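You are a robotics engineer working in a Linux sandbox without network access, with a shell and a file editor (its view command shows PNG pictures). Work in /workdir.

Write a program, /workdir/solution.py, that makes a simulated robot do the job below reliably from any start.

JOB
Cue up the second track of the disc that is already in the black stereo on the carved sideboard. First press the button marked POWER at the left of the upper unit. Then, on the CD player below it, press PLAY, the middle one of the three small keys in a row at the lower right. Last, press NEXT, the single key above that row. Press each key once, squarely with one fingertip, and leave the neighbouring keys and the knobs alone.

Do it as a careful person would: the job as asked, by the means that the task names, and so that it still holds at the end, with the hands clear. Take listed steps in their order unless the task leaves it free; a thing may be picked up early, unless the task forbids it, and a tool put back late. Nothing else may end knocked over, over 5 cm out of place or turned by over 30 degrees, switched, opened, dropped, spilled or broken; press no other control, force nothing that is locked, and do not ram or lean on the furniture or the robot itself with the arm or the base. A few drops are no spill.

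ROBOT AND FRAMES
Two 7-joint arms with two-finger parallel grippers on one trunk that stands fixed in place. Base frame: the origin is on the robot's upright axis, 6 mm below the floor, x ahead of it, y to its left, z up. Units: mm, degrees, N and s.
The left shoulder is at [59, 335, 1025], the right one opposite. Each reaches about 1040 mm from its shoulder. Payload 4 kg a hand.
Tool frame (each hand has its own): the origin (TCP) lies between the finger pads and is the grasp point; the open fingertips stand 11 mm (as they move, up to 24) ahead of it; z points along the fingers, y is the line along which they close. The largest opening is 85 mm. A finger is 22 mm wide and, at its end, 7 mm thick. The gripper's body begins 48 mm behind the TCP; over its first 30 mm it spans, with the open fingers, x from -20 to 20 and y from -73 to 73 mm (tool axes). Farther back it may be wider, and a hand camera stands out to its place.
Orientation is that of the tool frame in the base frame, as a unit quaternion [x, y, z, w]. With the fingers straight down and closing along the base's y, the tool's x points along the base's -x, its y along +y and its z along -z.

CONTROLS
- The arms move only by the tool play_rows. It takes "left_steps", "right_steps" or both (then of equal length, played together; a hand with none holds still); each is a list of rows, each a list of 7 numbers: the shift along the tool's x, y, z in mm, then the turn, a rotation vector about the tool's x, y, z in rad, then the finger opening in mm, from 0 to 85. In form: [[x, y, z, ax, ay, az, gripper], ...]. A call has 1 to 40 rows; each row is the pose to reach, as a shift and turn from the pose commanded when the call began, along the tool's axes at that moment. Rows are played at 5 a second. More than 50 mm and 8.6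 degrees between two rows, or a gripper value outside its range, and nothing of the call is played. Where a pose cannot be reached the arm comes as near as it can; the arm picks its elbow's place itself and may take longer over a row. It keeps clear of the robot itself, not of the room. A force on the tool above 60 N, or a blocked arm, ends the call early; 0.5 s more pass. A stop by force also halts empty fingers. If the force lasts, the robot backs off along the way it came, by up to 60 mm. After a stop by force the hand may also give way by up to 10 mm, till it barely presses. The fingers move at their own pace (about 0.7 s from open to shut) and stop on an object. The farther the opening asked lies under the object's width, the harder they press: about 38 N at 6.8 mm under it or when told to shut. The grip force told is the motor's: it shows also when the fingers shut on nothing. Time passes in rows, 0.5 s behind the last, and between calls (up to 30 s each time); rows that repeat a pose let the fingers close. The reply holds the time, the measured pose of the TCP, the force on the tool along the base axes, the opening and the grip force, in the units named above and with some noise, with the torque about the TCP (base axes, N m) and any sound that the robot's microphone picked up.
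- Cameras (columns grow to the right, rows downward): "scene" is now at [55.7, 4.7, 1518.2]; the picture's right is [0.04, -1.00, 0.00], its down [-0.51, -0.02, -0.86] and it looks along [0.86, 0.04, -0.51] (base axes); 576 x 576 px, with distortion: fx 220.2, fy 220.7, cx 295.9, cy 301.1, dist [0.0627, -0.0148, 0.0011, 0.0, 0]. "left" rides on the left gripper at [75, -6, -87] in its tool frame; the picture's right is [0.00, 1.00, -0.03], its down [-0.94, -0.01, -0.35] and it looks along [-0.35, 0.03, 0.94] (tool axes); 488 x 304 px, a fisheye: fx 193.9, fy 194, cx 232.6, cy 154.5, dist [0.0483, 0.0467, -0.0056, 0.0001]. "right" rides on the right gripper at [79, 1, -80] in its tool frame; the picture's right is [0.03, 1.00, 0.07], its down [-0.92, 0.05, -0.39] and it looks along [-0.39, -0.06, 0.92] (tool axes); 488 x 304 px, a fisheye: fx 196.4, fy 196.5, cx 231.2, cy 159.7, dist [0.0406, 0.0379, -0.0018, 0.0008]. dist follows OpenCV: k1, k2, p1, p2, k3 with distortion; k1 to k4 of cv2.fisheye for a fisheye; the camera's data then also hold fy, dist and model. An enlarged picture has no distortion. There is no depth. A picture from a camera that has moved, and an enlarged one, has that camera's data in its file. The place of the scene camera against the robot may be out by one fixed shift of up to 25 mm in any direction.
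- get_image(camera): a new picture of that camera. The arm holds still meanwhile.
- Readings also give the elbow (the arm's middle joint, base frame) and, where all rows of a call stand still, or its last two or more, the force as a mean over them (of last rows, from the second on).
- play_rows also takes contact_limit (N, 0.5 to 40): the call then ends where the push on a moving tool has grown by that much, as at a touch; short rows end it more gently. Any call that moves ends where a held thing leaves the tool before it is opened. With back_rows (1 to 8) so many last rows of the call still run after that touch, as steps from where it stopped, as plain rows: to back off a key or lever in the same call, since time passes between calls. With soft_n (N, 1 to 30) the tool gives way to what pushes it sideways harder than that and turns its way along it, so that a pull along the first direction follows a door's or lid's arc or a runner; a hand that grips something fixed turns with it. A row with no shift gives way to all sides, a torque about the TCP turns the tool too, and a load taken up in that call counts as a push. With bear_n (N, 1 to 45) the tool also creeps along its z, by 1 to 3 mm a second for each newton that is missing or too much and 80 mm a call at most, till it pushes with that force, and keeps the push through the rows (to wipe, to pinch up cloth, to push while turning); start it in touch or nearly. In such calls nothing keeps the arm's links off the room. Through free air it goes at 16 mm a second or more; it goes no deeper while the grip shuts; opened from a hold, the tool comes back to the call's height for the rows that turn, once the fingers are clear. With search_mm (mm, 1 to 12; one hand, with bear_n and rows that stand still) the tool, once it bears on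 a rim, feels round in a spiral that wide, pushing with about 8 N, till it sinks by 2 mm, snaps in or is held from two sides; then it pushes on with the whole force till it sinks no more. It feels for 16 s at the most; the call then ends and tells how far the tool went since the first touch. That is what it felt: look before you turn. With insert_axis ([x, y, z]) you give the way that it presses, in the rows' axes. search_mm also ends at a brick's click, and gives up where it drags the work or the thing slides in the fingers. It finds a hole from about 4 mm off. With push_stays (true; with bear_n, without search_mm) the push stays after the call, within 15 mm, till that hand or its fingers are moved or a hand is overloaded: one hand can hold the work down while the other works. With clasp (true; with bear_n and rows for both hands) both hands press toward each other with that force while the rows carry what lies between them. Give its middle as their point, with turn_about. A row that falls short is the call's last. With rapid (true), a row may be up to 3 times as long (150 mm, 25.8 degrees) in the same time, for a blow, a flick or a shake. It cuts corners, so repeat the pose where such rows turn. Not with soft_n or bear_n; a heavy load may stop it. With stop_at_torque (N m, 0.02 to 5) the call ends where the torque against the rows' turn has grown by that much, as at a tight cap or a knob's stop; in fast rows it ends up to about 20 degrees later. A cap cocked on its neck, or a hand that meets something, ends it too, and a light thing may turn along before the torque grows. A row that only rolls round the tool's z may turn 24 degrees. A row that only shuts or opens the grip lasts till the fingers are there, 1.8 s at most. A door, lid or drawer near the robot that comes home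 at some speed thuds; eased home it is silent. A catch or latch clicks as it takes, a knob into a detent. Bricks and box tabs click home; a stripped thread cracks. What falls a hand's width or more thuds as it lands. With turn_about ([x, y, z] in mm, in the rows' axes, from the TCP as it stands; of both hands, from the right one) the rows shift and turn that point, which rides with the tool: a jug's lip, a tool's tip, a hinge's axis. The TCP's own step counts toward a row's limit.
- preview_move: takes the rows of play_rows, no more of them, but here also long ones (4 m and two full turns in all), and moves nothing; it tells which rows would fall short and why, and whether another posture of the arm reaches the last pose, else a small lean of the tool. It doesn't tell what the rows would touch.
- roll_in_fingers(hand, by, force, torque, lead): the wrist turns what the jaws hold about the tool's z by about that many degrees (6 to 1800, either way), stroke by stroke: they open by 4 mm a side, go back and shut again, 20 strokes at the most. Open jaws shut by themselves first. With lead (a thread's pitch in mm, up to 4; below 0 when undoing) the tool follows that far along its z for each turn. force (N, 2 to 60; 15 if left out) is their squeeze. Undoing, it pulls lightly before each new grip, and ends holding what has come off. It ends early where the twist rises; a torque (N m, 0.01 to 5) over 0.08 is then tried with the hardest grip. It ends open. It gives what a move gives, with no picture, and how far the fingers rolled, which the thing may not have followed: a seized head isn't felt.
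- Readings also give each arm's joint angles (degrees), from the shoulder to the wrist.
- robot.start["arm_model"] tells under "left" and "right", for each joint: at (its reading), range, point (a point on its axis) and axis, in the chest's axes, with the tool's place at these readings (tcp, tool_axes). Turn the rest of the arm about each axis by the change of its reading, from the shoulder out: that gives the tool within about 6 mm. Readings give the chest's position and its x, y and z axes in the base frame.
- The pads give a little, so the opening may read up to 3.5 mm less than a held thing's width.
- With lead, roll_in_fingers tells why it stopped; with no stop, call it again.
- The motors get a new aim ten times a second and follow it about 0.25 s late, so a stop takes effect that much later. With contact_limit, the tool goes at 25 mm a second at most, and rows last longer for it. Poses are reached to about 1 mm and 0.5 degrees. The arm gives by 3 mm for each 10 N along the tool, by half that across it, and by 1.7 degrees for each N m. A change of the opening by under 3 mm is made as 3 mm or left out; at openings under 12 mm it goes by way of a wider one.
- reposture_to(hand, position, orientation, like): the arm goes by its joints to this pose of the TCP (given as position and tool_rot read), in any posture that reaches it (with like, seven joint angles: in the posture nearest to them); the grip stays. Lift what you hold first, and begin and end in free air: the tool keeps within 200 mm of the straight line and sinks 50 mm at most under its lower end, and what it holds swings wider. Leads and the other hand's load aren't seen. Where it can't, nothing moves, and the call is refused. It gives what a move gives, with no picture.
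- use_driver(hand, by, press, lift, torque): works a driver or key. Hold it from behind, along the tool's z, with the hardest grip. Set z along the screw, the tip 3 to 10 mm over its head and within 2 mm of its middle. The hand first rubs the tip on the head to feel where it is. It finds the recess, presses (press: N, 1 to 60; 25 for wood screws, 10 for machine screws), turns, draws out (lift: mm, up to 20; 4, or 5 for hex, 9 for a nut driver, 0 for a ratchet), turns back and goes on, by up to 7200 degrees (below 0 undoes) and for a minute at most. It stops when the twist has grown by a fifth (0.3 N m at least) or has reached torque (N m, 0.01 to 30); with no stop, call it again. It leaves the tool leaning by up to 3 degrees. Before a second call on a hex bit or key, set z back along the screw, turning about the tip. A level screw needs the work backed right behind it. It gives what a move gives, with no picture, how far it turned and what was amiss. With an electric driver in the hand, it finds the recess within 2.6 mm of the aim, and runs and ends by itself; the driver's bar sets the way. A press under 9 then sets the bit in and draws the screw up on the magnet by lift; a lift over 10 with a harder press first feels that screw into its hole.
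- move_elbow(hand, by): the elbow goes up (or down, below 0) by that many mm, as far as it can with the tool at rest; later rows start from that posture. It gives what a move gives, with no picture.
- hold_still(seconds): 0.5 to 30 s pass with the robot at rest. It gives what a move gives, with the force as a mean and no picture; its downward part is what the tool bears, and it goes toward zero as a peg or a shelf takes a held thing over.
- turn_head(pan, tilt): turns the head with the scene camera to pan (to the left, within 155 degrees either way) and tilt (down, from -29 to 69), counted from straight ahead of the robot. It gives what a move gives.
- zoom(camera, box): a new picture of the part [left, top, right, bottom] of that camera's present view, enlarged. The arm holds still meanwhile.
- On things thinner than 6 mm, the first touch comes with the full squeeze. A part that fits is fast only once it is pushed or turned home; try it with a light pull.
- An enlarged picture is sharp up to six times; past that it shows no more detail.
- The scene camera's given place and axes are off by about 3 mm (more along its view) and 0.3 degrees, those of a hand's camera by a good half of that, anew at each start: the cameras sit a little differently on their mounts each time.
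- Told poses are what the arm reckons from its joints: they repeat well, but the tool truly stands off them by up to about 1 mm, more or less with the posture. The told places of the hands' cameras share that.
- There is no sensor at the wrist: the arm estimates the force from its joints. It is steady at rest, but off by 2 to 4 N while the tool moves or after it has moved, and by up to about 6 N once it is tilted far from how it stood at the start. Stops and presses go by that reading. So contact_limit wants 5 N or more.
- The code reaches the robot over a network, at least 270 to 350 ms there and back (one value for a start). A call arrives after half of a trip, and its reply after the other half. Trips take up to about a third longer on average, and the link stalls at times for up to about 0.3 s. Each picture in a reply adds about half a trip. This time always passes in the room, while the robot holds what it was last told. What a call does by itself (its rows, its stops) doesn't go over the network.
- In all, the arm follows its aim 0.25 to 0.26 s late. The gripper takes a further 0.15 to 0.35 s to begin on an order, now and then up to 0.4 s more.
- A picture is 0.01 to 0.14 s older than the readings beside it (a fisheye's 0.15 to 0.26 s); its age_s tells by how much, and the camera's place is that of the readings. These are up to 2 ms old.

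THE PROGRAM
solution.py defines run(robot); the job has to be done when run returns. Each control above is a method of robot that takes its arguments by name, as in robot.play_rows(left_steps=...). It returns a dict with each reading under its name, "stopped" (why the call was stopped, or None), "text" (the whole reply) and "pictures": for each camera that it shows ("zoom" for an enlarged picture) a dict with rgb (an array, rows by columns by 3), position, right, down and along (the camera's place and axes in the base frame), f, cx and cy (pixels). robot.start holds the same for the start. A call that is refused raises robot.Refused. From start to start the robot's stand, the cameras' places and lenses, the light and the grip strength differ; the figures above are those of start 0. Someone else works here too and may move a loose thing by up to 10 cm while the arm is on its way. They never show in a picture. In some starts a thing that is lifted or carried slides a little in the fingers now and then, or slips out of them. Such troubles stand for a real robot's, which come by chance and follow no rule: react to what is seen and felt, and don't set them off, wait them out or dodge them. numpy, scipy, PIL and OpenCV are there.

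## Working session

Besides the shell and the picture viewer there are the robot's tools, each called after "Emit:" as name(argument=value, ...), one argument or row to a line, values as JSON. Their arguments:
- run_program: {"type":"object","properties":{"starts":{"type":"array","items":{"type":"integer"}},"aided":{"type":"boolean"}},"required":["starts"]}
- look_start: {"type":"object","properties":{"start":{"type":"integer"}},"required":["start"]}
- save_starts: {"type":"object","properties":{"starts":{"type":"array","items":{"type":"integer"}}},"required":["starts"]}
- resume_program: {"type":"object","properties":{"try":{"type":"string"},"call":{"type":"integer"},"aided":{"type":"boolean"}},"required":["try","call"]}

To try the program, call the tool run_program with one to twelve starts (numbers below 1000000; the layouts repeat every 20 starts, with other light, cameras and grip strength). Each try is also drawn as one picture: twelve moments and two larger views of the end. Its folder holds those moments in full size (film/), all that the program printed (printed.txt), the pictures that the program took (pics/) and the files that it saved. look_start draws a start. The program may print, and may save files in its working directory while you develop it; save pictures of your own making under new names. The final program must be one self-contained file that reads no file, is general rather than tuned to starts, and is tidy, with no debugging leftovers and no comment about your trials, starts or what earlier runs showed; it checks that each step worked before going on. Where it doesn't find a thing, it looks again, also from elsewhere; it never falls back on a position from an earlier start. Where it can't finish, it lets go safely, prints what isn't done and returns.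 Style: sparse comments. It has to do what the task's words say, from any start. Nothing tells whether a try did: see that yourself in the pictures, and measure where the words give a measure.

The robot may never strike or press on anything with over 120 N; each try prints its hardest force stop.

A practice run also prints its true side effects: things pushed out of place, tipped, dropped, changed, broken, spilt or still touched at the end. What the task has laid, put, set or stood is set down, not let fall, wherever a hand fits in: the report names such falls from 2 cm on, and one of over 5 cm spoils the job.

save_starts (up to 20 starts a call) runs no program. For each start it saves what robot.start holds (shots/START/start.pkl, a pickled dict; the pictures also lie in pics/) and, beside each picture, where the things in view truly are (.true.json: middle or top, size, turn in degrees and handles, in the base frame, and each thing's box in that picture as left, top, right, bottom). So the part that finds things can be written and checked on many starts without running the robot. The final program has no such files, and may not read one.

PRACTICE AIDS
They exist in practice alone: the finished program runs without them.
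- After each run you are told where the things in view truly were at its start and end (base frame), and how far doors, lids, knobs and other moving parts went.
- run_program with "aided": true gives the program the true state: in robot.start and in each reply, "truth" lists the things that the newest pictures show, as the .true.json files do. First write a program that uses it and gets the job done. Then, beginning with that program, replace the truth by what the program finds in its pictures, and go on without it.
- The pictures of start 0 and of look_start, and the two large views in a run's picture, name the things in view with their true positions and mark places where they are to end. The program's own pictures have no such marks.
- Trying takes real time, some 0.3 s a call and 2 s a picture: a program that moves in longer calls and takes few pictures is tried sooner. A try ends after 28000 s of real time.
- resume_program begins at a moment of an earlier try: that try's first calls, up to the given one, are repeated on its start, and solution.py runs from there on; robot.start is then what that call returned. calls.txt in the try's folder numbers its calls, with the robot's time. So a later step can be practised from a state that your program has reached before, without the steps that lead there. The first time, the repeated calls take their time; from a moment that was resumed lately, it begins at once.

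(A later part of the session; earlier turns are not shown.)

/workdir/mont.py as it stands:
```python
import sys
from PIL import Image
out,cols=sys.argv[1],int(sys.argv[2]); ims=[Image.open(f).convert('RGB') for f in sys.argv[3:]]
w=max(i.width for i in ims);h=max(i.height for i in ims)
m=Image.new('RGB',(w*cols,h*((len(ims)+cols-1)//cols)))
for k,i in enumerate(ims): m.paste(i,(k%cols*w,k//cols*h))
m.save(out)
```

View /workdir/m_disp10.png

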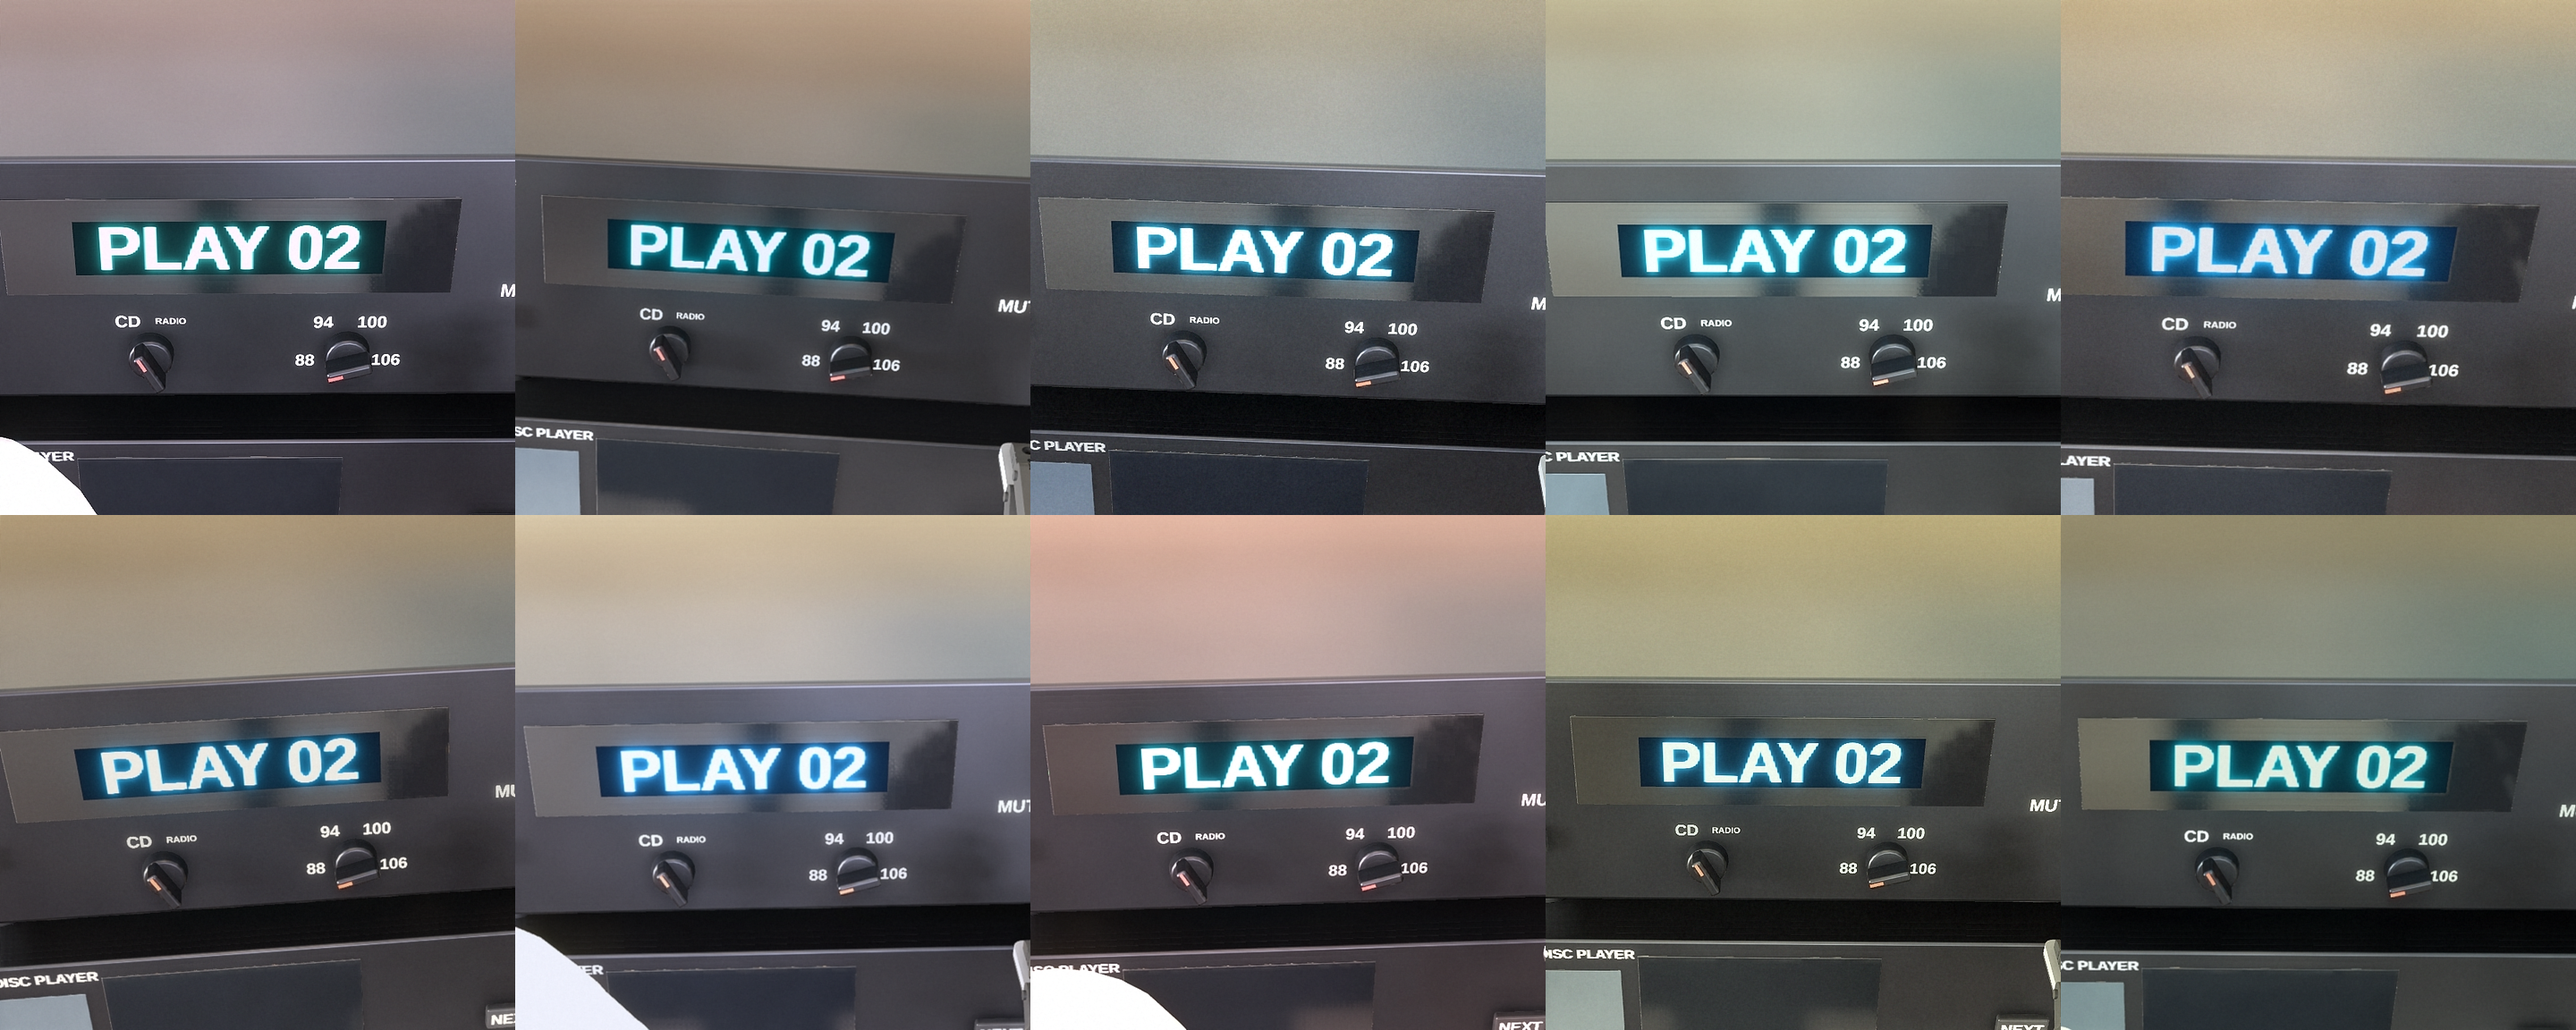

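View /workdir/runs/010_start104/film.png

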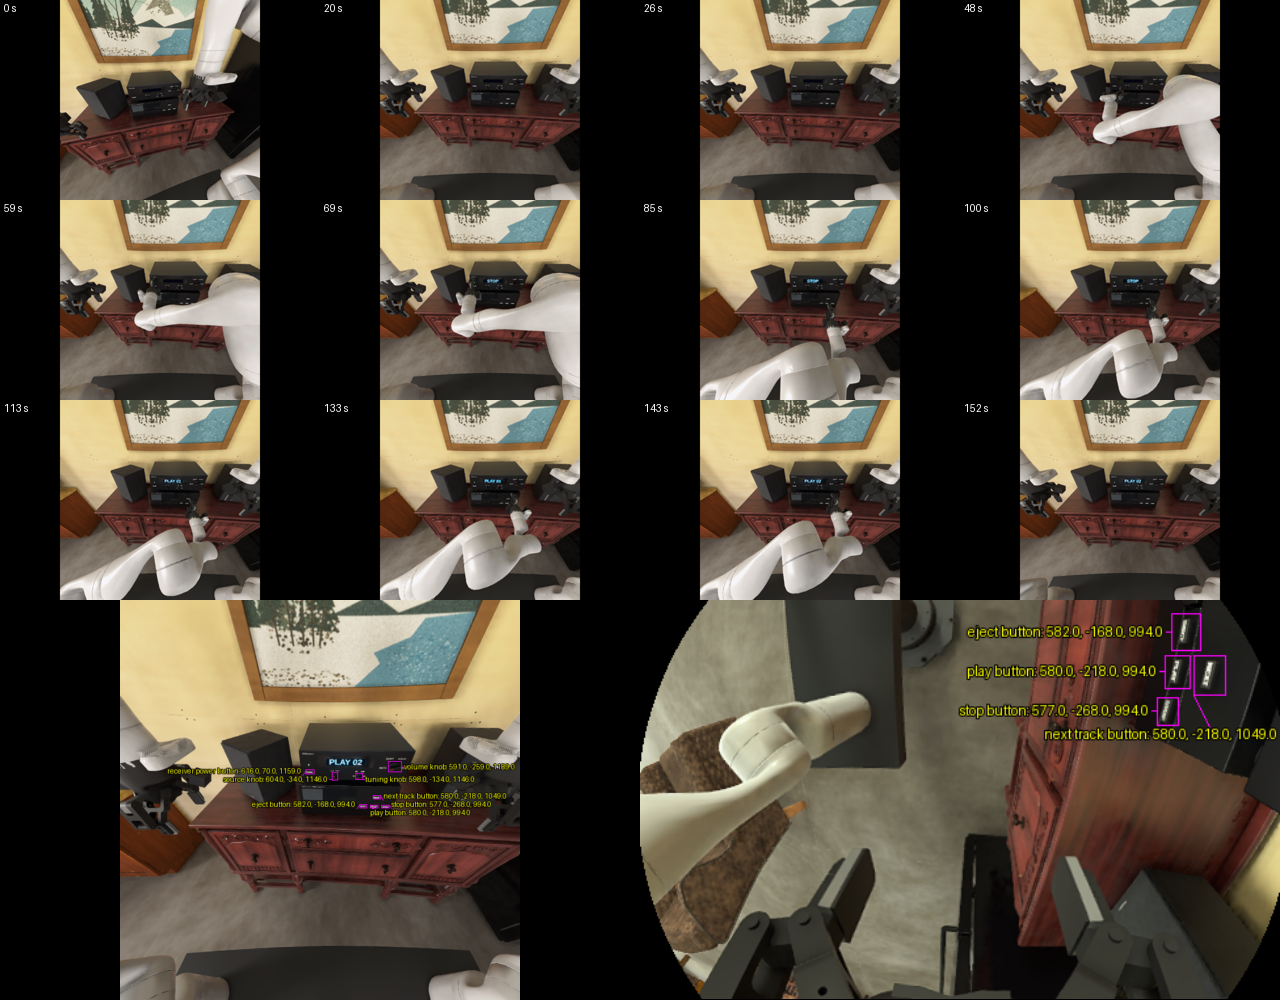

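Emit:
run_program(
  starts=[110,111,112,113,114,115,116,117,118,119],
)

```text
start 110: the program ran to its end; ended at 140 s after 65 calls; force stops 0; side effects: none; picture: runs/011_start110/film.png
truly, at the start (base frame, mm): receiver power button middle [607.0, 162.0, 1145.0], slid to -0.0 (shut 0.0, open 4.0); play button middle [583.0, -127.0, 980.0], slid to -0.0 (shut 0.0, open 4.0); next track button middle [583.0, -127.0, 1035.0], slid to -0.0 (shut 0.0, open 4.0); volume knob middle [596.0, -168.0, 1175.0], turned to 0.0 degrees (shut 0.0, open 210.0); tuning knob middle [598.0, -43.0, 1132.0], turned to 0.0 degrees (shut 0.0, open 210.0); stop button middle [582.0, -177.0, 980.0], slid to -0.0 (shut 0.0, open 4.0); source knob middle [599.0, 57.0, 1132.0], turned to 0.0 degrees (shut 0.0, open 60.0); eject button middle [584.0, -77.0, 980.0], slid to -0.0 (shut 0.0, open 4.0)
truly, at the end (base frame, mm): receiver power button middle [607.0, 162.0, 1145.0], slid to -0.0 (shut 0.0, open 4.0); play button middle [583.0, -127.0, 980.0], slid to -0.0 (shut 0.0, open 4.0); next track button middle [583.0, -127.0, 1035.0], slid to -0.0 (shut 0.0, open 4.0); volume knob middle [596.0, -168.0, 1175.0], turned to 0.0 degrees (shut 0.0, open 210.0); stop button middle [582.0, -177.0, 980.0], slid to -0.0 (shut 0.0, open 4.0); source knob middle [599.0, 57.0, 1132.0], turned to 0.0 degrees (shut 0.0, open 60.0); tuning knob middle [598.0, -43.0, 1132.0], turned to 0.0 degrees (shut 0.0, open 210.0); eject button middle [584.0, -77.0, 980.0], slid to -0.0 (shut 0.0, open 4.0)
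truly, parts that move: receiver power button slides from 0 (shut) to 4 (open) mm: -0 at the start, -0 to 3.6 on the way, -0 at the end; play button slides from 0 (shut) to 4 (open) mm: -0 at the start, -0 to 2.9 on the way, -0 at the end; next track button slides from 0 (shut) to 4 (open) mm: -0 at the start, -0 to 2.8 on the way, -0 at the end; volume knob turns from 0 (shut) to 210 (open) degrees: 0 at the start, 0 to 0 on the way, 0 at the end; tuning knob turns from 0 (shut) to 210 (open) degrees: 0 at the start, 0 to 0 on the way, 0 at the end; stop button slides from 0 (shut) to 4 (open) mm: -0 at the start, -0 to -0 on the way, -0 at the end; source knob turns from 0 (shut) to 60 (open) degrees: 0 at the start, 0 to 0 on the way, 0 at the end; eject button slides from 0 (shut) to 4 (open) mm: -0 at the start, -0 to -0 on the way, -0 at the end
POWER: click, display STOP
PLAY: click, display PLAY 01
NEXT: click, display PLAY 02
The second track is cued.

start 111: the program ran to its end; ended at 136 s after 65 calls; force stops 0; side effects: none; picture: runs/011_start111/film.png
truly, at the start (base frame, mm): receiver power button middle [667.0, 93.0, 1143.0], slid to -0.0 (shut 0.0, open 4.0); play button middle [645.0, -197.0, 978.0], slid to -0.0 (shut 0.0, open 4.0); next track button middle [645.0, -197.0, 1033.0], slid to -0.0 (shut 0.0, open 4.0); volume knob middle [659.0, -237.0, 1173.0], turned to 0.0 degrees (shut 0.0, open 210.0); tuning knob middle [660.0, -112.0, 1130.0], turned to 0.0 degrees (shut 0.0, open 210.0); source knob middle [660.0, -12.0, 1130.0], turned to 0.0 degrees (shut 0.0, open 60.0); stop button middle [645.0, -247.0, 978.0], slid to -0.0 (shut 0.0, open 4.0); eject button middle [646.0, -147.0, 978.0], slid to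 -0.0 (shut 0.0, open 4.0)
truly, at the end (base frame, mm): receiver power button middle [667.0, 93.0, 1143.0], slid to -0.0 (shut 0.0, open 4.0); play button middle [645.0, -197.0, 978.0], slid to -0.0 (shut 0.0, open 4.0); next track button middle [645.0, -197.0, 1033.0], slid to -0.0 (shut 0.0, open 4.0); volume knob middle [659.0, -237.0, 1173.0], turned to 0.0 degrees (shut 0.0, open 210.0); stop button middle [645.0, -247.0, 978.0], slid to -0.0 (shut 0.0, open 4.0); tuning knob middle [660.0, -112.0, 1130.0], turned to 0.0 degrees (shut 0.0, open 210.0); eject button middle [646.0, -147.0, 978.0], slid to -0.0 (shut 0.0, open 4.0)
truly, parts that move: receiver power button slides from 0 (shut) to 4 (open) mm: -0 at the start, -0 to 2.7 on the way, -0 at the end; play button slides from 0 (shut) to 4 (open) mm: -0 at the start, -0 to 2.5 on the way, -0 at the end; next track button slides from 0 (shut) to 4 (open) mm: -0 at the start, -0 to 2 on the way, -0 at the end; volume knob turns from 0 (shut) to 210 (open) degrees: 0 at the start, 0 to 0 on the way, 0 at the end; tuning knob turns from 0 (shut) to 210 (open) degrees: 0 at the start, 0 to 0 on the way, 0 at the end; source knob turns from 0 (shut) to 60 (open) degrees: 0 at the start, 0 to 0 on the way, 0 at the end; stop button slides from 0 (shut) to 4 (open) mm: -0 at the start, -0 to -0 on the way, -0 at the end; eject button slides from 0 (shut) to 4 (open) mm: -0 at the start, -0 to -0 on the way, -0 at the end
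POWER: click, display STOP
PLAY: click, display PLAY 01
NEXT: click, display PLAY 02
The second track is cued.

start 112: the program ran to its end; ended at 147 s after 68 calls; force stops 0; side effects: none; picture: runs/011_start112/film.png
truly, at the start (base frame, mm): receiver power button middle [646.0, 161.0, 1159.0], slid to -0.0 (shut 0.0, open 4.0); play button middle [624.0, -128.0, 994.0], slid to -0.0 (shut 0.0, open 4.0); next track button middle [624.0, -128.0, 1049.0], slid to -0.0 (shut 0.0, open 4.0); volume knob middle [638.0, -169.0, 1189.0], turned to 0.0 degrees (shut 0.0, open 210.0); tuning knob middle [638.0, -44.0, 1146.0], turned to 0.0 degrees (shut 0.0, open 210.0); stop button middle [624.0, -178.0, 994.0], slid to -0.0 (shut 0.0, open 4.0); source knob middle [639.0, 56.0, 1146.0], turned to 0.0 degrees (shut 0.0, open 60.0); eject button middle [624.0, -78.0, 994.0], slid to -0.0 (shut 0.0, open 4.0)
truly, at the end (base frame, mm): receiver power button middle [646.0, 161.0, 1159.0], slid to -0.0 (shut 0.0, open 4.0); play button middle [624.0, -128.0, 994.0], slid to -0.0 (shut 0.0, open 4.0); next track button middle [624.0, -128.0, 1049.0], slid to -0.0 (shut 0.0, open 4.0); volume knob middle [638.0, -169.0, 1189.0], turned to 0.0 degrees (shut 0.0, open 210.0); stop button middle [624.0, -178.0, 994.0], slid to -0.0 (shut 0.0, open 4.0); source knob middle [639.0, 56.0, 1146.0], turned to 0.0 degrees (shut 0.0, open 60.0); tuning knob middle [638.0, -44.0, 1146.0], turned to 0.0 degrees (shut 0.0, open 210.0); eject button middle [624.0, -78.0, 994.0], slid to -0.0 (shut 0.0, open 4.0)
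truly, parts that move: receiver power button slides from 0 (shut) to 4 (open) mm: -0 at the start, -0 to 2.5 on the way, -0 at the end; play button slides from 0 (shut) to 4 (open) mm: -0 at the start, -0 to 3.6 on the way, -0 at the end; next track button slides from 0 (shut) to 4 (open) mm: -0 at the start, -0 to 3.1 on the way, -0 at the end; volume knob turns from 0 (shut) to 210 (open) degrees: 0 at the start, 0 to 0 on the way, 0 at the end; tuning knob turns from 0 (shut) to 210 (open) degrees: 0 at the start, 0 to 0 on the way, 0 at the end; stop button slides from 0 (shut) to 4 (open) mm: -0 at the start, -0 to -0 on the way, -0 at the end; source knob turns from 0 (shut) to 60 (open) degrees: 0 at the start, 0 to 0 on the way, 0 at the end; eject button slides from 0 (shut) to 4 (open) mm: -0 at the start, -0 to -0 on the way, -0 at the end
POWER: click, display STOP
PLAY: click, display PLAY 01
NEXT: click, display PLAY 02
The second track is cued.

start 113: the program ran to its end; ended at 136 s after 65 calls; force stops 0; side effects: none; picture: runs/011_start113/film.png
truly, at the start (base frame, mm): receiver power button middle [708.0, 79.0, 1140.0], slid to -0.0 (shut 0.0, open 4.0); play button middle [656.0, -207.0, 975.0], slid to -0.0 (shut 0.0, open 4.0); next track button middle [656.0, -207.0, 1030.0], slid to -0.0 (shut 0.0, open 4.0); volume knob middle [666.0, -249.0, 1170.0], turned to 0.0 degrees (shut 0.0, open 210.0); tuning knob middle [680.0, -124.0, 1127.0], turned to 0.0 degrees (shut 0.0, open 210.0); source knob middle [691.0, -25.0, 1127.0], turned to 0.0 degrees (shut 0.0, open 60.0)
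truly, at the end (base frame, mm): receiver power button middle [708.0, 79.0, 1140.0], slid to -0.0 (shut 0.0, open 4.0); play button middle [656.0, -207.0, 975.0], slid to -0.0 (shut 0.0, open 4.0); next track button middle [656.0, -207.0, 1030.0], slid to -0.0 (shut 0.0, open 4.0); volume knob middle [666.0, -249.0, 1170.0], turned to 0.0 degrees (shut 0.0, open 210.0); stop button middle [651.0, -257.0, 975.0], slid to -0.0 (shut 0.0, open 4.0); tuning knob middle [680.0, -124.0, 1127.0], turned to 0.0 degrees (shut 0.0, open 210.0); eject button middle [662.0, -158.0, 975.0], slid to -0.0 (shut 0.0, open 4.0)
truly, parts that move: receiver power button slides from 0 (shut) to 4 (open) mm: -0 at the start, -0 to 3 on the way, -0 at the end; play button slides from 0 (shut) to 4 (open) mm: -0 at the start, -0 to 3 on the way, -0 at the end; next track button slides from 0 (shut) to 4 (open) mm: -0 at the start, -0 to 2.6 on the way, -0 at the end; volume knob turns from 0 (shut) to 210 (open) degrees: 0 at the start, 0 to 0 on the way, 0 at the end; tuning knob turns from 0 (shut) to 210 (open) degrees: 0 at the start, 0 to 0 on the way, 0 at the end; source knob turns from 0 (shut) to 60 (open) degrees: 0 at the start, 0 to 0 on the way, 0 at the end; stop button slides from 0 (shut) to 4 (open) mm: -0 at the start, -0 to -0 on the way, -0 at the end; eject button slides from 0 (shut) to 4 (open) mm: -0 at the start, -0 to -0 on the way, -0 at the end
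POWER: click, display STOP
PLAY: click, display PLAY 01
NEXT: click, display PLAY 02
The second track is cued.

start 114: the program ran to its end; ended at 138 s after 67 calls; force stops 0; side effects: none; picture: runs/011_start114/film.png
truly, at the start (base frame, mm): receiver power button middle [667.0, 166.0, 1157.0], slid to -0.0 (shut 0.0, open 4.0); play button middle [658.0, -125.0, 992.0], slid to -0.0 (shut 0.0, open 4.0); next track button middle [658.0, -125.0, 1047.0], slid to -0.0 (shut 0.0, open 4.0); volume knob middle [673.0, -164.0, 1187.0], turned to 0.0 degrees (shut 0.0, open 210.0); tuning knob middle [668.0, -39.0, 1144.0], turned to 0.0 degrees (shut 0.0, open 210.0); stop button middle [660.0, -175.0, 992.0], slid to -0.0 (shut 0.0, open 4.0); source knob middle [665.0, 61.0, 1144.0], turned to 0.0 degrees (shut 0.0, open 60.0); eject button middle [656.0, -75.0, 992.0], slid to -0.0 (shut 0.0, open 4.0)
truly, at the end (base frame, mm): receiver power button middle [667.0, 166.0, 1157.0], slid to -0.0 (shut 0.0, open 4.0); play button middle [658.0, -125.0, 992.0], slid to -0.0 (shut 0.0, open 4.0); next track button middle [658.0, -125.0, 1047.0], slid to -0.0 (shut 0.0, open 4.0); volume knob middle [673.0, -164.0, 1187.0], turned to 0.0 degrees (shut 0.0, open 210.0); stop button middle [660.0, -175.0, 992.0], slid to -0.0 (shut 0.0, open 4.0); source knob middle [665.0, 61.0, 1144.0], turned to 0.0 degrees (shut 0.0, open 60.0)
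truly, parts that move: receiver power button slides from 0 (shut) to 4 (open) mm: -0 at the start, -0 to 4 on the way, -0 at the end; play button slides from 0 (shut) to 4 (open) mm: -0 at the start, -0 to 2.3 on the way, -0 at the end; next track button slides from 0 (shut) to 4 (open) mm: -0 at the start, -0 to 3.8 on the way, -0 at the end; volume knob turns from 0 (shut) to 210 (open) degrees: 0 at the start, 0 to 0 on the way, 0 at the end; tuning knob turns from 0 (shut) to 210 (open) degrees: 0 at the start, 0 to 0 on the way, 0 at the end; stop button slides from 0 (shut) to 4 (open) mm: -0 at the start, -0 to -0 on the way, -0 at the end; source knob turns from 0 (shut) to 60 (open) degrees: 0 at the start, 0 to 0 on the way, 0 at the end; eject button slides from 0 (shut) to 4 (open) mm: -0 at the start, -0 to -0 on the way, -0 at the end
POWER: click, display STOP
PLAY: click, display PLAY 01
NEXT: click, display PLAY 02
The second track is cued.

start 115: the program ran to its end; ended at 145 s after 65 calls; force stops 0; side effects: none; picture: runs/011_start115/film.png
truly, at the start (base frame, mm): receiver power button middle [620.0, 224.0, 1154.0], slid to -0.0 (shut 0.0, open 4.0); play button middle [616.0, -66.0, 989.0], slid to -0.0 (shut 0.0, open 4.0); next track button middle [616.0, -66.0, 1044.0], slid to -0.0 (shut 0.0, open 4.0); volume knob middle [632.0, -106.0, 1184.0], turned to 0.0 degrees (shut 0.0, open 210.0); tuning knob middle [626.0, 19.0, 1141.0], turned to 0.0 degrees (shut 0.0, open 210.0); stop button middle [619.0, -116.0, 989.0], slid to -0.0 (shut 0.0, open 4.0); source knob middle [620.0, 119.0, 1141.0], turned to 0.0 degrees (shut 0.0, open 60.0); eject button middle [614.0, -16.0, 989.0], slid to -0.0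 (shut 0.0, open 4.0)
truly, at the end (base frame, mm): receiver power button middle [620.0, 224.0, 1154.0], slid to -0.0 (shut 0.0, open 4.0); play button middle [616.0, -66.0, 989.0], slid to -0.0 (shut 0.0, open 4.0); next track button middle [616.0, -66.0, 1044.0], slid to -0.0 (shut 0.0, open 4.0); source knob middle [620.0, 119.0, 1141.0], turned to 0.0 degrees (shut 0.0, open 60.0); volume knob middle [632.0, -106.0, 1184.0], turned to 0.0 degrees (shut 0.0, open 210.0); stop button middle [619.0, -116.0, 989.0], slid to -0.0 (shut 0.0, open 4.0); tuning knob middle [626.0, 19.0, 1141.0], turned to 0.0 degrees (shut 0.0, open 210.0)
truly, parts that move: receiver power button slides from 0 (shut) to 4 (open) mm: -0 at the start, -0 to 3.1 on the way, -0 at the end; play button slides from 0 (shut) to 4 (open) mm: -0 at the start, -0 to 2.5 on the way, -0 at the end; next track button slides from 0 (shut) to 4 (open) mm: -0 at the start, -0 to 3.6 on the way, -0 at the end; volume knob turns from 0 (shut) to 210 (open) degrees: 0 at the start, 0 to 0 on the way, 0 at the end; tuning knob turns from 0 (shut) to 210 (open) degrees: 0 at the start, 0 to 0 on the way, 0 at the end; stop button slides from 0 (shut) to 4 (open) mm: -0 at the start, -0 to -0 on the way, -0 at the end; source knob turns from 0 (shut) to 60 (open) degrees: 0 at the start, 0 to 0 on the way, 0 at the end; eject button slides from 0 (shut) to 4 (open) mm: -0 at the start, -0 to -0 on the way, -0 at the end
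POWER: click, display STOP
PLAY: click, display PLAY 01
NEXT: click, display PLAY 02
The second track is cued.

start 116: the program ran to its end; ended at 138 s after 65 calls; force stops 0; side effects: none; picture: runs/011_start116/film.png
truly, at the start (base frame, mm): receiver power button middle [660.0, 144.0, 1148.0], slid to -0.0 (shut 0.0, open 4.0); play button middle [634.0, -145.0, 983.0], slid to -0.0 (shut 0.0, open 4.0); next track button middle [634.0, -145.0, 1038.0], slid to -0.0 (shut 0.0, open 4.0); volume knob middle [647.0, -186.0, 1178.0], turned to 0.0 degrees (shut 0.0, open 210.0); tuning knob middle [650.0, -61.0, 1135.0], turned to 0.0 degrees (shut 0.0, open 210.0); source knob middle [652.0, 39.0, 1135.0], turned to 0.0 degrees (shut 0.0, open 60.0); stop button middle [633.0, -195.0, 983.0], slid to -0.0 (shut 0.0, open 4.0); eject button middle [635.0, -95.0, 983.0], slid to -0.0 (shut 0.0, open 4.0)
truly, at the end (base frame, mm): receiver power button middle [660.0, 144.0, 1148.0], slid to -0.0 (shut 0.0, open 4.0); play button middle [634.0, -145.0, 983.0], slid to -0.0 (shut 0.0, open 4.0); next track button middle [634.0, -145.0, 1038.0], slid to -0.0 (shut 0.0, open 4.0); volume knob middle [647.0, -186.0, 1178.0], turned to 0.0 degrees (shut 0.0, open 210.0); stop button middle [633.0, -195.0, 983.0], slid to -0.0 (shut 0.0, open 4.0); tuning knob middle [650.0, -61.0, 1135.0], turned to 0.0 degrees (shut 0.0, open 210.0); source knob middle [652.0, 39.0, 1135.0], turned to 0.0 degrees (shut 0.0, open 60.0)
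truly, parts that move: receiver power button slides from 0 (shut) to 4 (open) mm: -0 at the start, -0 to 4 on the way, -0 at the end; play button slides from 0 (shut) to 4 (open) mm: -0 at the start, -0 to 3 on the way, -0 at the end; next track button slides from 0 (shut) to 4 (open) mm: -0 at the start, -0 to 2.8 on the way, -0 at the end; volume knob turns from 0 (shut) to 210 (open) degrees: 0 at the start, 0 to 0 on the way, 0 at the end; tuning knob turns from 0 (shut) to 210 (open) degrees: 0 at the start, 0 to 0 on the way, 0 at the end; source knob turns from 0 (shut) to 60 (open) degrees: 0 at the start, 0 to 0 on the way, 0 at the end; stop button slides from 0 (shut) to 4 (open) mm: -0 at the start, -0 to -0 on the way, -0 at the end; eject button slides from 0 (shut) to 4 (open) mm: -0 at the start, -0 to -0 on the way, -0 at the end
POWER: click, display STOP
PLAY: click, display PLAY 01
NEXT: click, display PLAY 02
The second track is cued.

start 117: the program ran to its end; ended at 130 s after 65 calls; force stops 0; side effects: none; picture: runs/011_start117/film.png
truly, at the start (base frame, mm): play button middle [679.0, -103.0, 985.0], slid to -0.0 (shut 0.0, open 4.0); next track button middle [679.0, -103.0, 1040.0], slid to -0.0 (shut 0.0, open 4.0); volume knob middle [694.0, -142.0, 1180.0], turned to 0.0 degrees (shut 0.0, open 210.0); source knob middle [684.0, 83.0, 1137.0], turned to 0.0 degrees (shut 0.0, open 60.0); tuning knob middle [688.0, -17.0, 1137.0], turned to 0.0 degrees (shut 0.0, open 210.0); stop button middle [681.0, -153.0, 985.0], slid to -0.0 (shut 0.0, open 4.0); eject button middle [676.0, -53.0, 985.0], slid to -0.0 (shut 0.0, open 4.0)
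truly, at the end (base frame, mm): receiver power button middle [685.0, 188.0, 1150.0], slid to -0.0 (shut 0.0, open 4.0); play button middle [679.0, -103.0, 985.0], slid to -0.0 (shut 0.0, open 4.0); next track button middle [679.0, -103.0, 1040.0], slid to -0.0 (shut 0.0, open 4.0); volume knob middle [694.0, -142.0, 1180.0], turned to 0.0 degrees (shut 0.0, open 210.0); source knob middle [684.0, 83.0, 1137.0], turned to 0.0 degrees (shut 0.0, open 60.0)
truly, parts that move: play button slides from 0 (shut) to 4 (open) mm: -0 at the start, -0 to 2.7 on the way, -0 at the end; next track button slides from 0 (shut) to 4 (open) mm: -0 at the start, -0 to 2.7 on the way, -0 at the end; volume knob turns from 0 (shut) to 210 (open) degrees: 0 at the start, 0 to 0 on the way, 0 at the end; source knob turns from 0 (shut) to 60 (open) degrees: 0 at the start, 0 to 0 on the way, 0 at the end; tuning knob turns from 0 (shut) to 210 (open) degrees: 0 at the start, 0 to 0 on the way, 0 at the end; stop button slides from 0 (shut) to 4 (open) mm: -0 at the start, -0 to -0 on the way, -0 at the end; eject button slides from 0 (shut) to 4 (open) mm: -0 at the start, -0 to -0 on the way, -0 at the end; receiver power button slides from 0 (shut) to 4 (open) mm: -0 at the start, -0 to 2.3 on the way, -0 at the end
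POWER: click, display STOP
PLAY: click, display PLAY 01
NEXT: click, display PLAY 02
The second track is cued.

start 118: the program ran to its end; ended at 140 s after 66 calls; force stops 0; side effects: none; picture: runs/011_start118/film.png
truly, at the start (base frame, mm): receiver power button middle [608.0, 209.0, 1159.0], slid to -0.0 (shut 0.0, open 4.0); play button middle [600.0, -82.0, 994.0], slid to -0.0 (shut 0.0, open 4.0); next track button middle [600.0, -82.0, 1049.0], slid to -0.0 (shut 0.0, open 4.0); volume knob middle [615.0, -121.0, 1189.0], turned to 0.0 degrees (shut 0.0, open 210.0); tuning knob middle [610.0, 4.0, 1146.0], turned to 0.0 degrees (shut 0.0, open 210.0); source knob middle [606.0, 104.0, 1146.0], turned to 0.0 degrees (shut 0.0, open 60.0); stop button middle [602.0, -132.0, 994.0], slid to -0.0 (shut 0.0, open 4.0); eject button middle [598.0, -32.0, 994.0], slid to -0.0 (shut 0.0, open 4.0)
truly, at the end (base frame, mm): receiver power button middle [608.0, 209.0, 1159.0], slid to -0.0 (shut 0.0, open 4.0); play button middle [600.0, -82.0, 994.0], slid to -0.0 (shut 0.0, open 4.0); next track button middle [600.0, -82.0, 1049.0], slid to -0.0 (shut 0.0, open 4.0); volume knob middle [615.0, -121.0, 1189.0], turned to 0.0 degrees (shut 0.0, open 210.0); source knob middle [606.0, 104.0, 1146.0], turned to 0.0 degrees (shut 0.0, open 60.0); stop button middle [602.0, -132.0, 994.0], slid to -0.0 (shut 0.0, open 4.0); tuning knob middle [610.0, 4.0, 1146.0], turned to 0.0 degrees (shut 0.0, open 210.0)
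truly, parts that move: receiver power button slides from 0 (shut) to 4 (open) mm: -0 at the start, -0 to 3.3 on the way, -0 at the end; play button slides from 0 (shut) to 4 (open) mm: -0 at the start, -0 to 3.8 on the way, -0 at the end; next track button slides from 0 (shut) to 4 (open) mm: -0 at the start, -0 to 2.9 on the way, -0 at the end; volume knob turns from 0 (shut) to 210 (open) degrees: 0 at the start, 0 to 0 on the way, 0 at the end; tuning knob turns from 0 (shut) to 210 (open) degrees: 0 at the start, 0 to 0 on the way, 0 at the end; source knob turns from 0 (shut) to 60 (open) degrees: 0 at the start, 0 to 0 on the way, 0 at the end; stop button slides from 0 (shut) to 4 (open) mm: -0 at the start, -0 to -0 on the way, -0 at the end; eject button slides from 0 (shut) to 4 (open) mm: -0 at the start, -0 to -0 on the way, -0 at the end
POWER: click, display STOP
PLAY: click, display PLAY 01
NEXT: click, display PLAY 02
The second track is cued.

start 119: the program ran to its end; ended at 142 s after 68 calls; force stops 0; side effects: none; picture: runs/011_start119/film.png
truly, at the start (base frame, mm): receiver power button middle [649.0, 132.0, 1154.0], slid to -0.0 (shut 0.0, open 4.0); play button middle [627.0, -158.0, 989.0], slid to -0.0 (shut 0.0, open 4.0); next track button middle [627.0, -158.0, 1044.0], slid to -0.0 (shut 0.0, open 4.0); volume knob middle [641.0, -198.0, 1184.0], turned to 0.0 degrees (shut 0.0, open 210.0); tuning knob middle [641.0, -73.0, 1141.0], turned to 0.0 degrees (shut 0.0, open 210.0); stop button middle [627.0, -208.0, 989.0], slid to -0.0 (shut 0.0, open 4.0); source knob middle [642.0, 27.0, 1141.0], turned to 0.0 degrees (shut 0.0, open 60.0); eject button middle [627.0, -108.0, 989.0], slid to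 -0.0 (shut 0.0, open 4.0)
truly, at the end (base frame, mm): receiver power button middle [649.0, 132.0, 1154.0], slid to -0.0 (shut 0.0, open 4.0); play button middle [627.0, -158.0, 989.0], slid to -0.0 (shut 0.0, open 4.0); next track button middle [627.0, -158.0, 1044.0], slid to -0.0 (shut 0.0, open 4.0); volume knob middle [641.0, -198.0, 1184.0], turned to 0.0 degrees (shut 0.0, open 210.0); stop button middle [627.0, -208.0, 989.0], slid to -0.0 (shut 0.0, open 4.0); tuning knob middle [641.0, -73.0, 1141.0], turned to 0.0 degrees (shut 0.0, open 210.0); eject button middle [627.0, -108.0, 989.0], slid to -0.0 (shut 0.0, open 4.0); source knob middle [642.0, 27.0, 1141.0], turned to 0.0 degrees (shut 0.0, open 60.0)
truly, parts that move: receiver power button slides from 0 (shut) to 4 (open) mm: -0 at the start, -0 to 1.9 on the way, -0 at the end; play button slides from 0 (shut) to 4 (open) mm: -0 at the start, -0 to 2.9 on the way, -0 at the end; next track button slides from 0 (shut) to 4 (open) mm: -0 at the start, -0 to 4 on the way, -0 at the end; volume knob turns from 0 (shut) to 210 (open) degrees: 0 at the start, 0 to 0 on the way, 0 at the end; tuning knob turns from 0 (shut) to 210 (open) degrees: 0 at the start, 0 to 0 on the way, 0 at the end; stop button slides from 0 (shut) to 4 (open) mm: -0 at the start, -0 to -0 on the way, -0 at the end; source knob turns from 0 (shut) to 60 (open) degrees: 0 at the start, 0 to 0 on the way, 0 at the end; eject button slides from 0 (shut) to 4 (open) mm: -0 at the start, -0 to -0 on the way, -0 at the end
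POWER: click, display STOP
PLAY: click, display PLAY 01
NEXT: click, display PLAY 02
The second track is cued.
```

```bash
cd /workdir && L=""; for s in $(seq 110 119); do L="$L $(ls runs/011_start$s/film/11_*.png)"; done; python3 mont.py m_end11.png 5 $L; L=""; for s in $(seq 100 109); do L="$L $(ls runs/010_start$s/film/11_*.png)"; done; python3 mont.py m_end10.png 5 $L; cat runs/011_start119/calls.txt | cut -c1-220; diff solution.py runs/011_start119/solution.py && echo "final file = tested file"
```

```text
1 12.3 s reposture_to
2 16.4 s reposture_to
3 17.8 s turn_head
4 18.1 s get_image
5 18.6 s zoom
6 22.6 s zoom
7 24.0 s zoom
8 30.0 s play_rows
9 30.4 s get_image
10 30.8 s zoom
11 32.8 s play_rows
12 33.2 s get_image
13 33.7 s zoom
14 38.5 s play_rows
15 38.9 s get_image
16 39.3 s zoom
17 44.2 s play_rows
18 44.5 s get_image
19 45.0 s zoom
20 46.5 s play_rows
21 48.3 s play_rows
22 55.2 s play_rows
23 56.9 s play_rows
24 57.2 s get_image
25 57.7 s zoom
26 59.3 s play_rows
27 65.2 s play_rows
28 71.3 s play_rows
29 71.7 s get_image
30 72.2 s zoom
31 74.5 s play_rows
32 74.8 s get_image
33 75.3 s zoom
34 80.2 s play_rows
35 80.5 s get_image
36 81.0 s zoom
37 85.9 s play_rows
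38 86.2 s get_image
39 86.7 s zoom
40 88.2 s play_rows
41 90.0 s play_rows
42 91.2 s play_rows
43 98.8 s play_rows
44 100.4 s play_rows
45 100.7 s get_image
46 101.2 s zoom
47 103.2 s play_rows
48 103.6 s get_image
49 104.0 s zoom
50 106.3 s play_rows
51 106.6 s get_image
52 107.1 s zoom
53 112.0 s play_rows
54 112.3 s get_image
55 112.8 s zoom
56 117.7 s play_rows
57 118.0 s get_image
58 118.5 s zoom
59 119.9 s play_rows
60 121.7 s play_rows
61 122.9 s play_rows
62 124.2 s play_rows
63 131.8 s play_rows
64 133.5 s play_rows
65 133.8 s get_image
66 134.3 s zoom
67 136.0 s play_rows
68 141.9 s play_rows
final file = tested file
```

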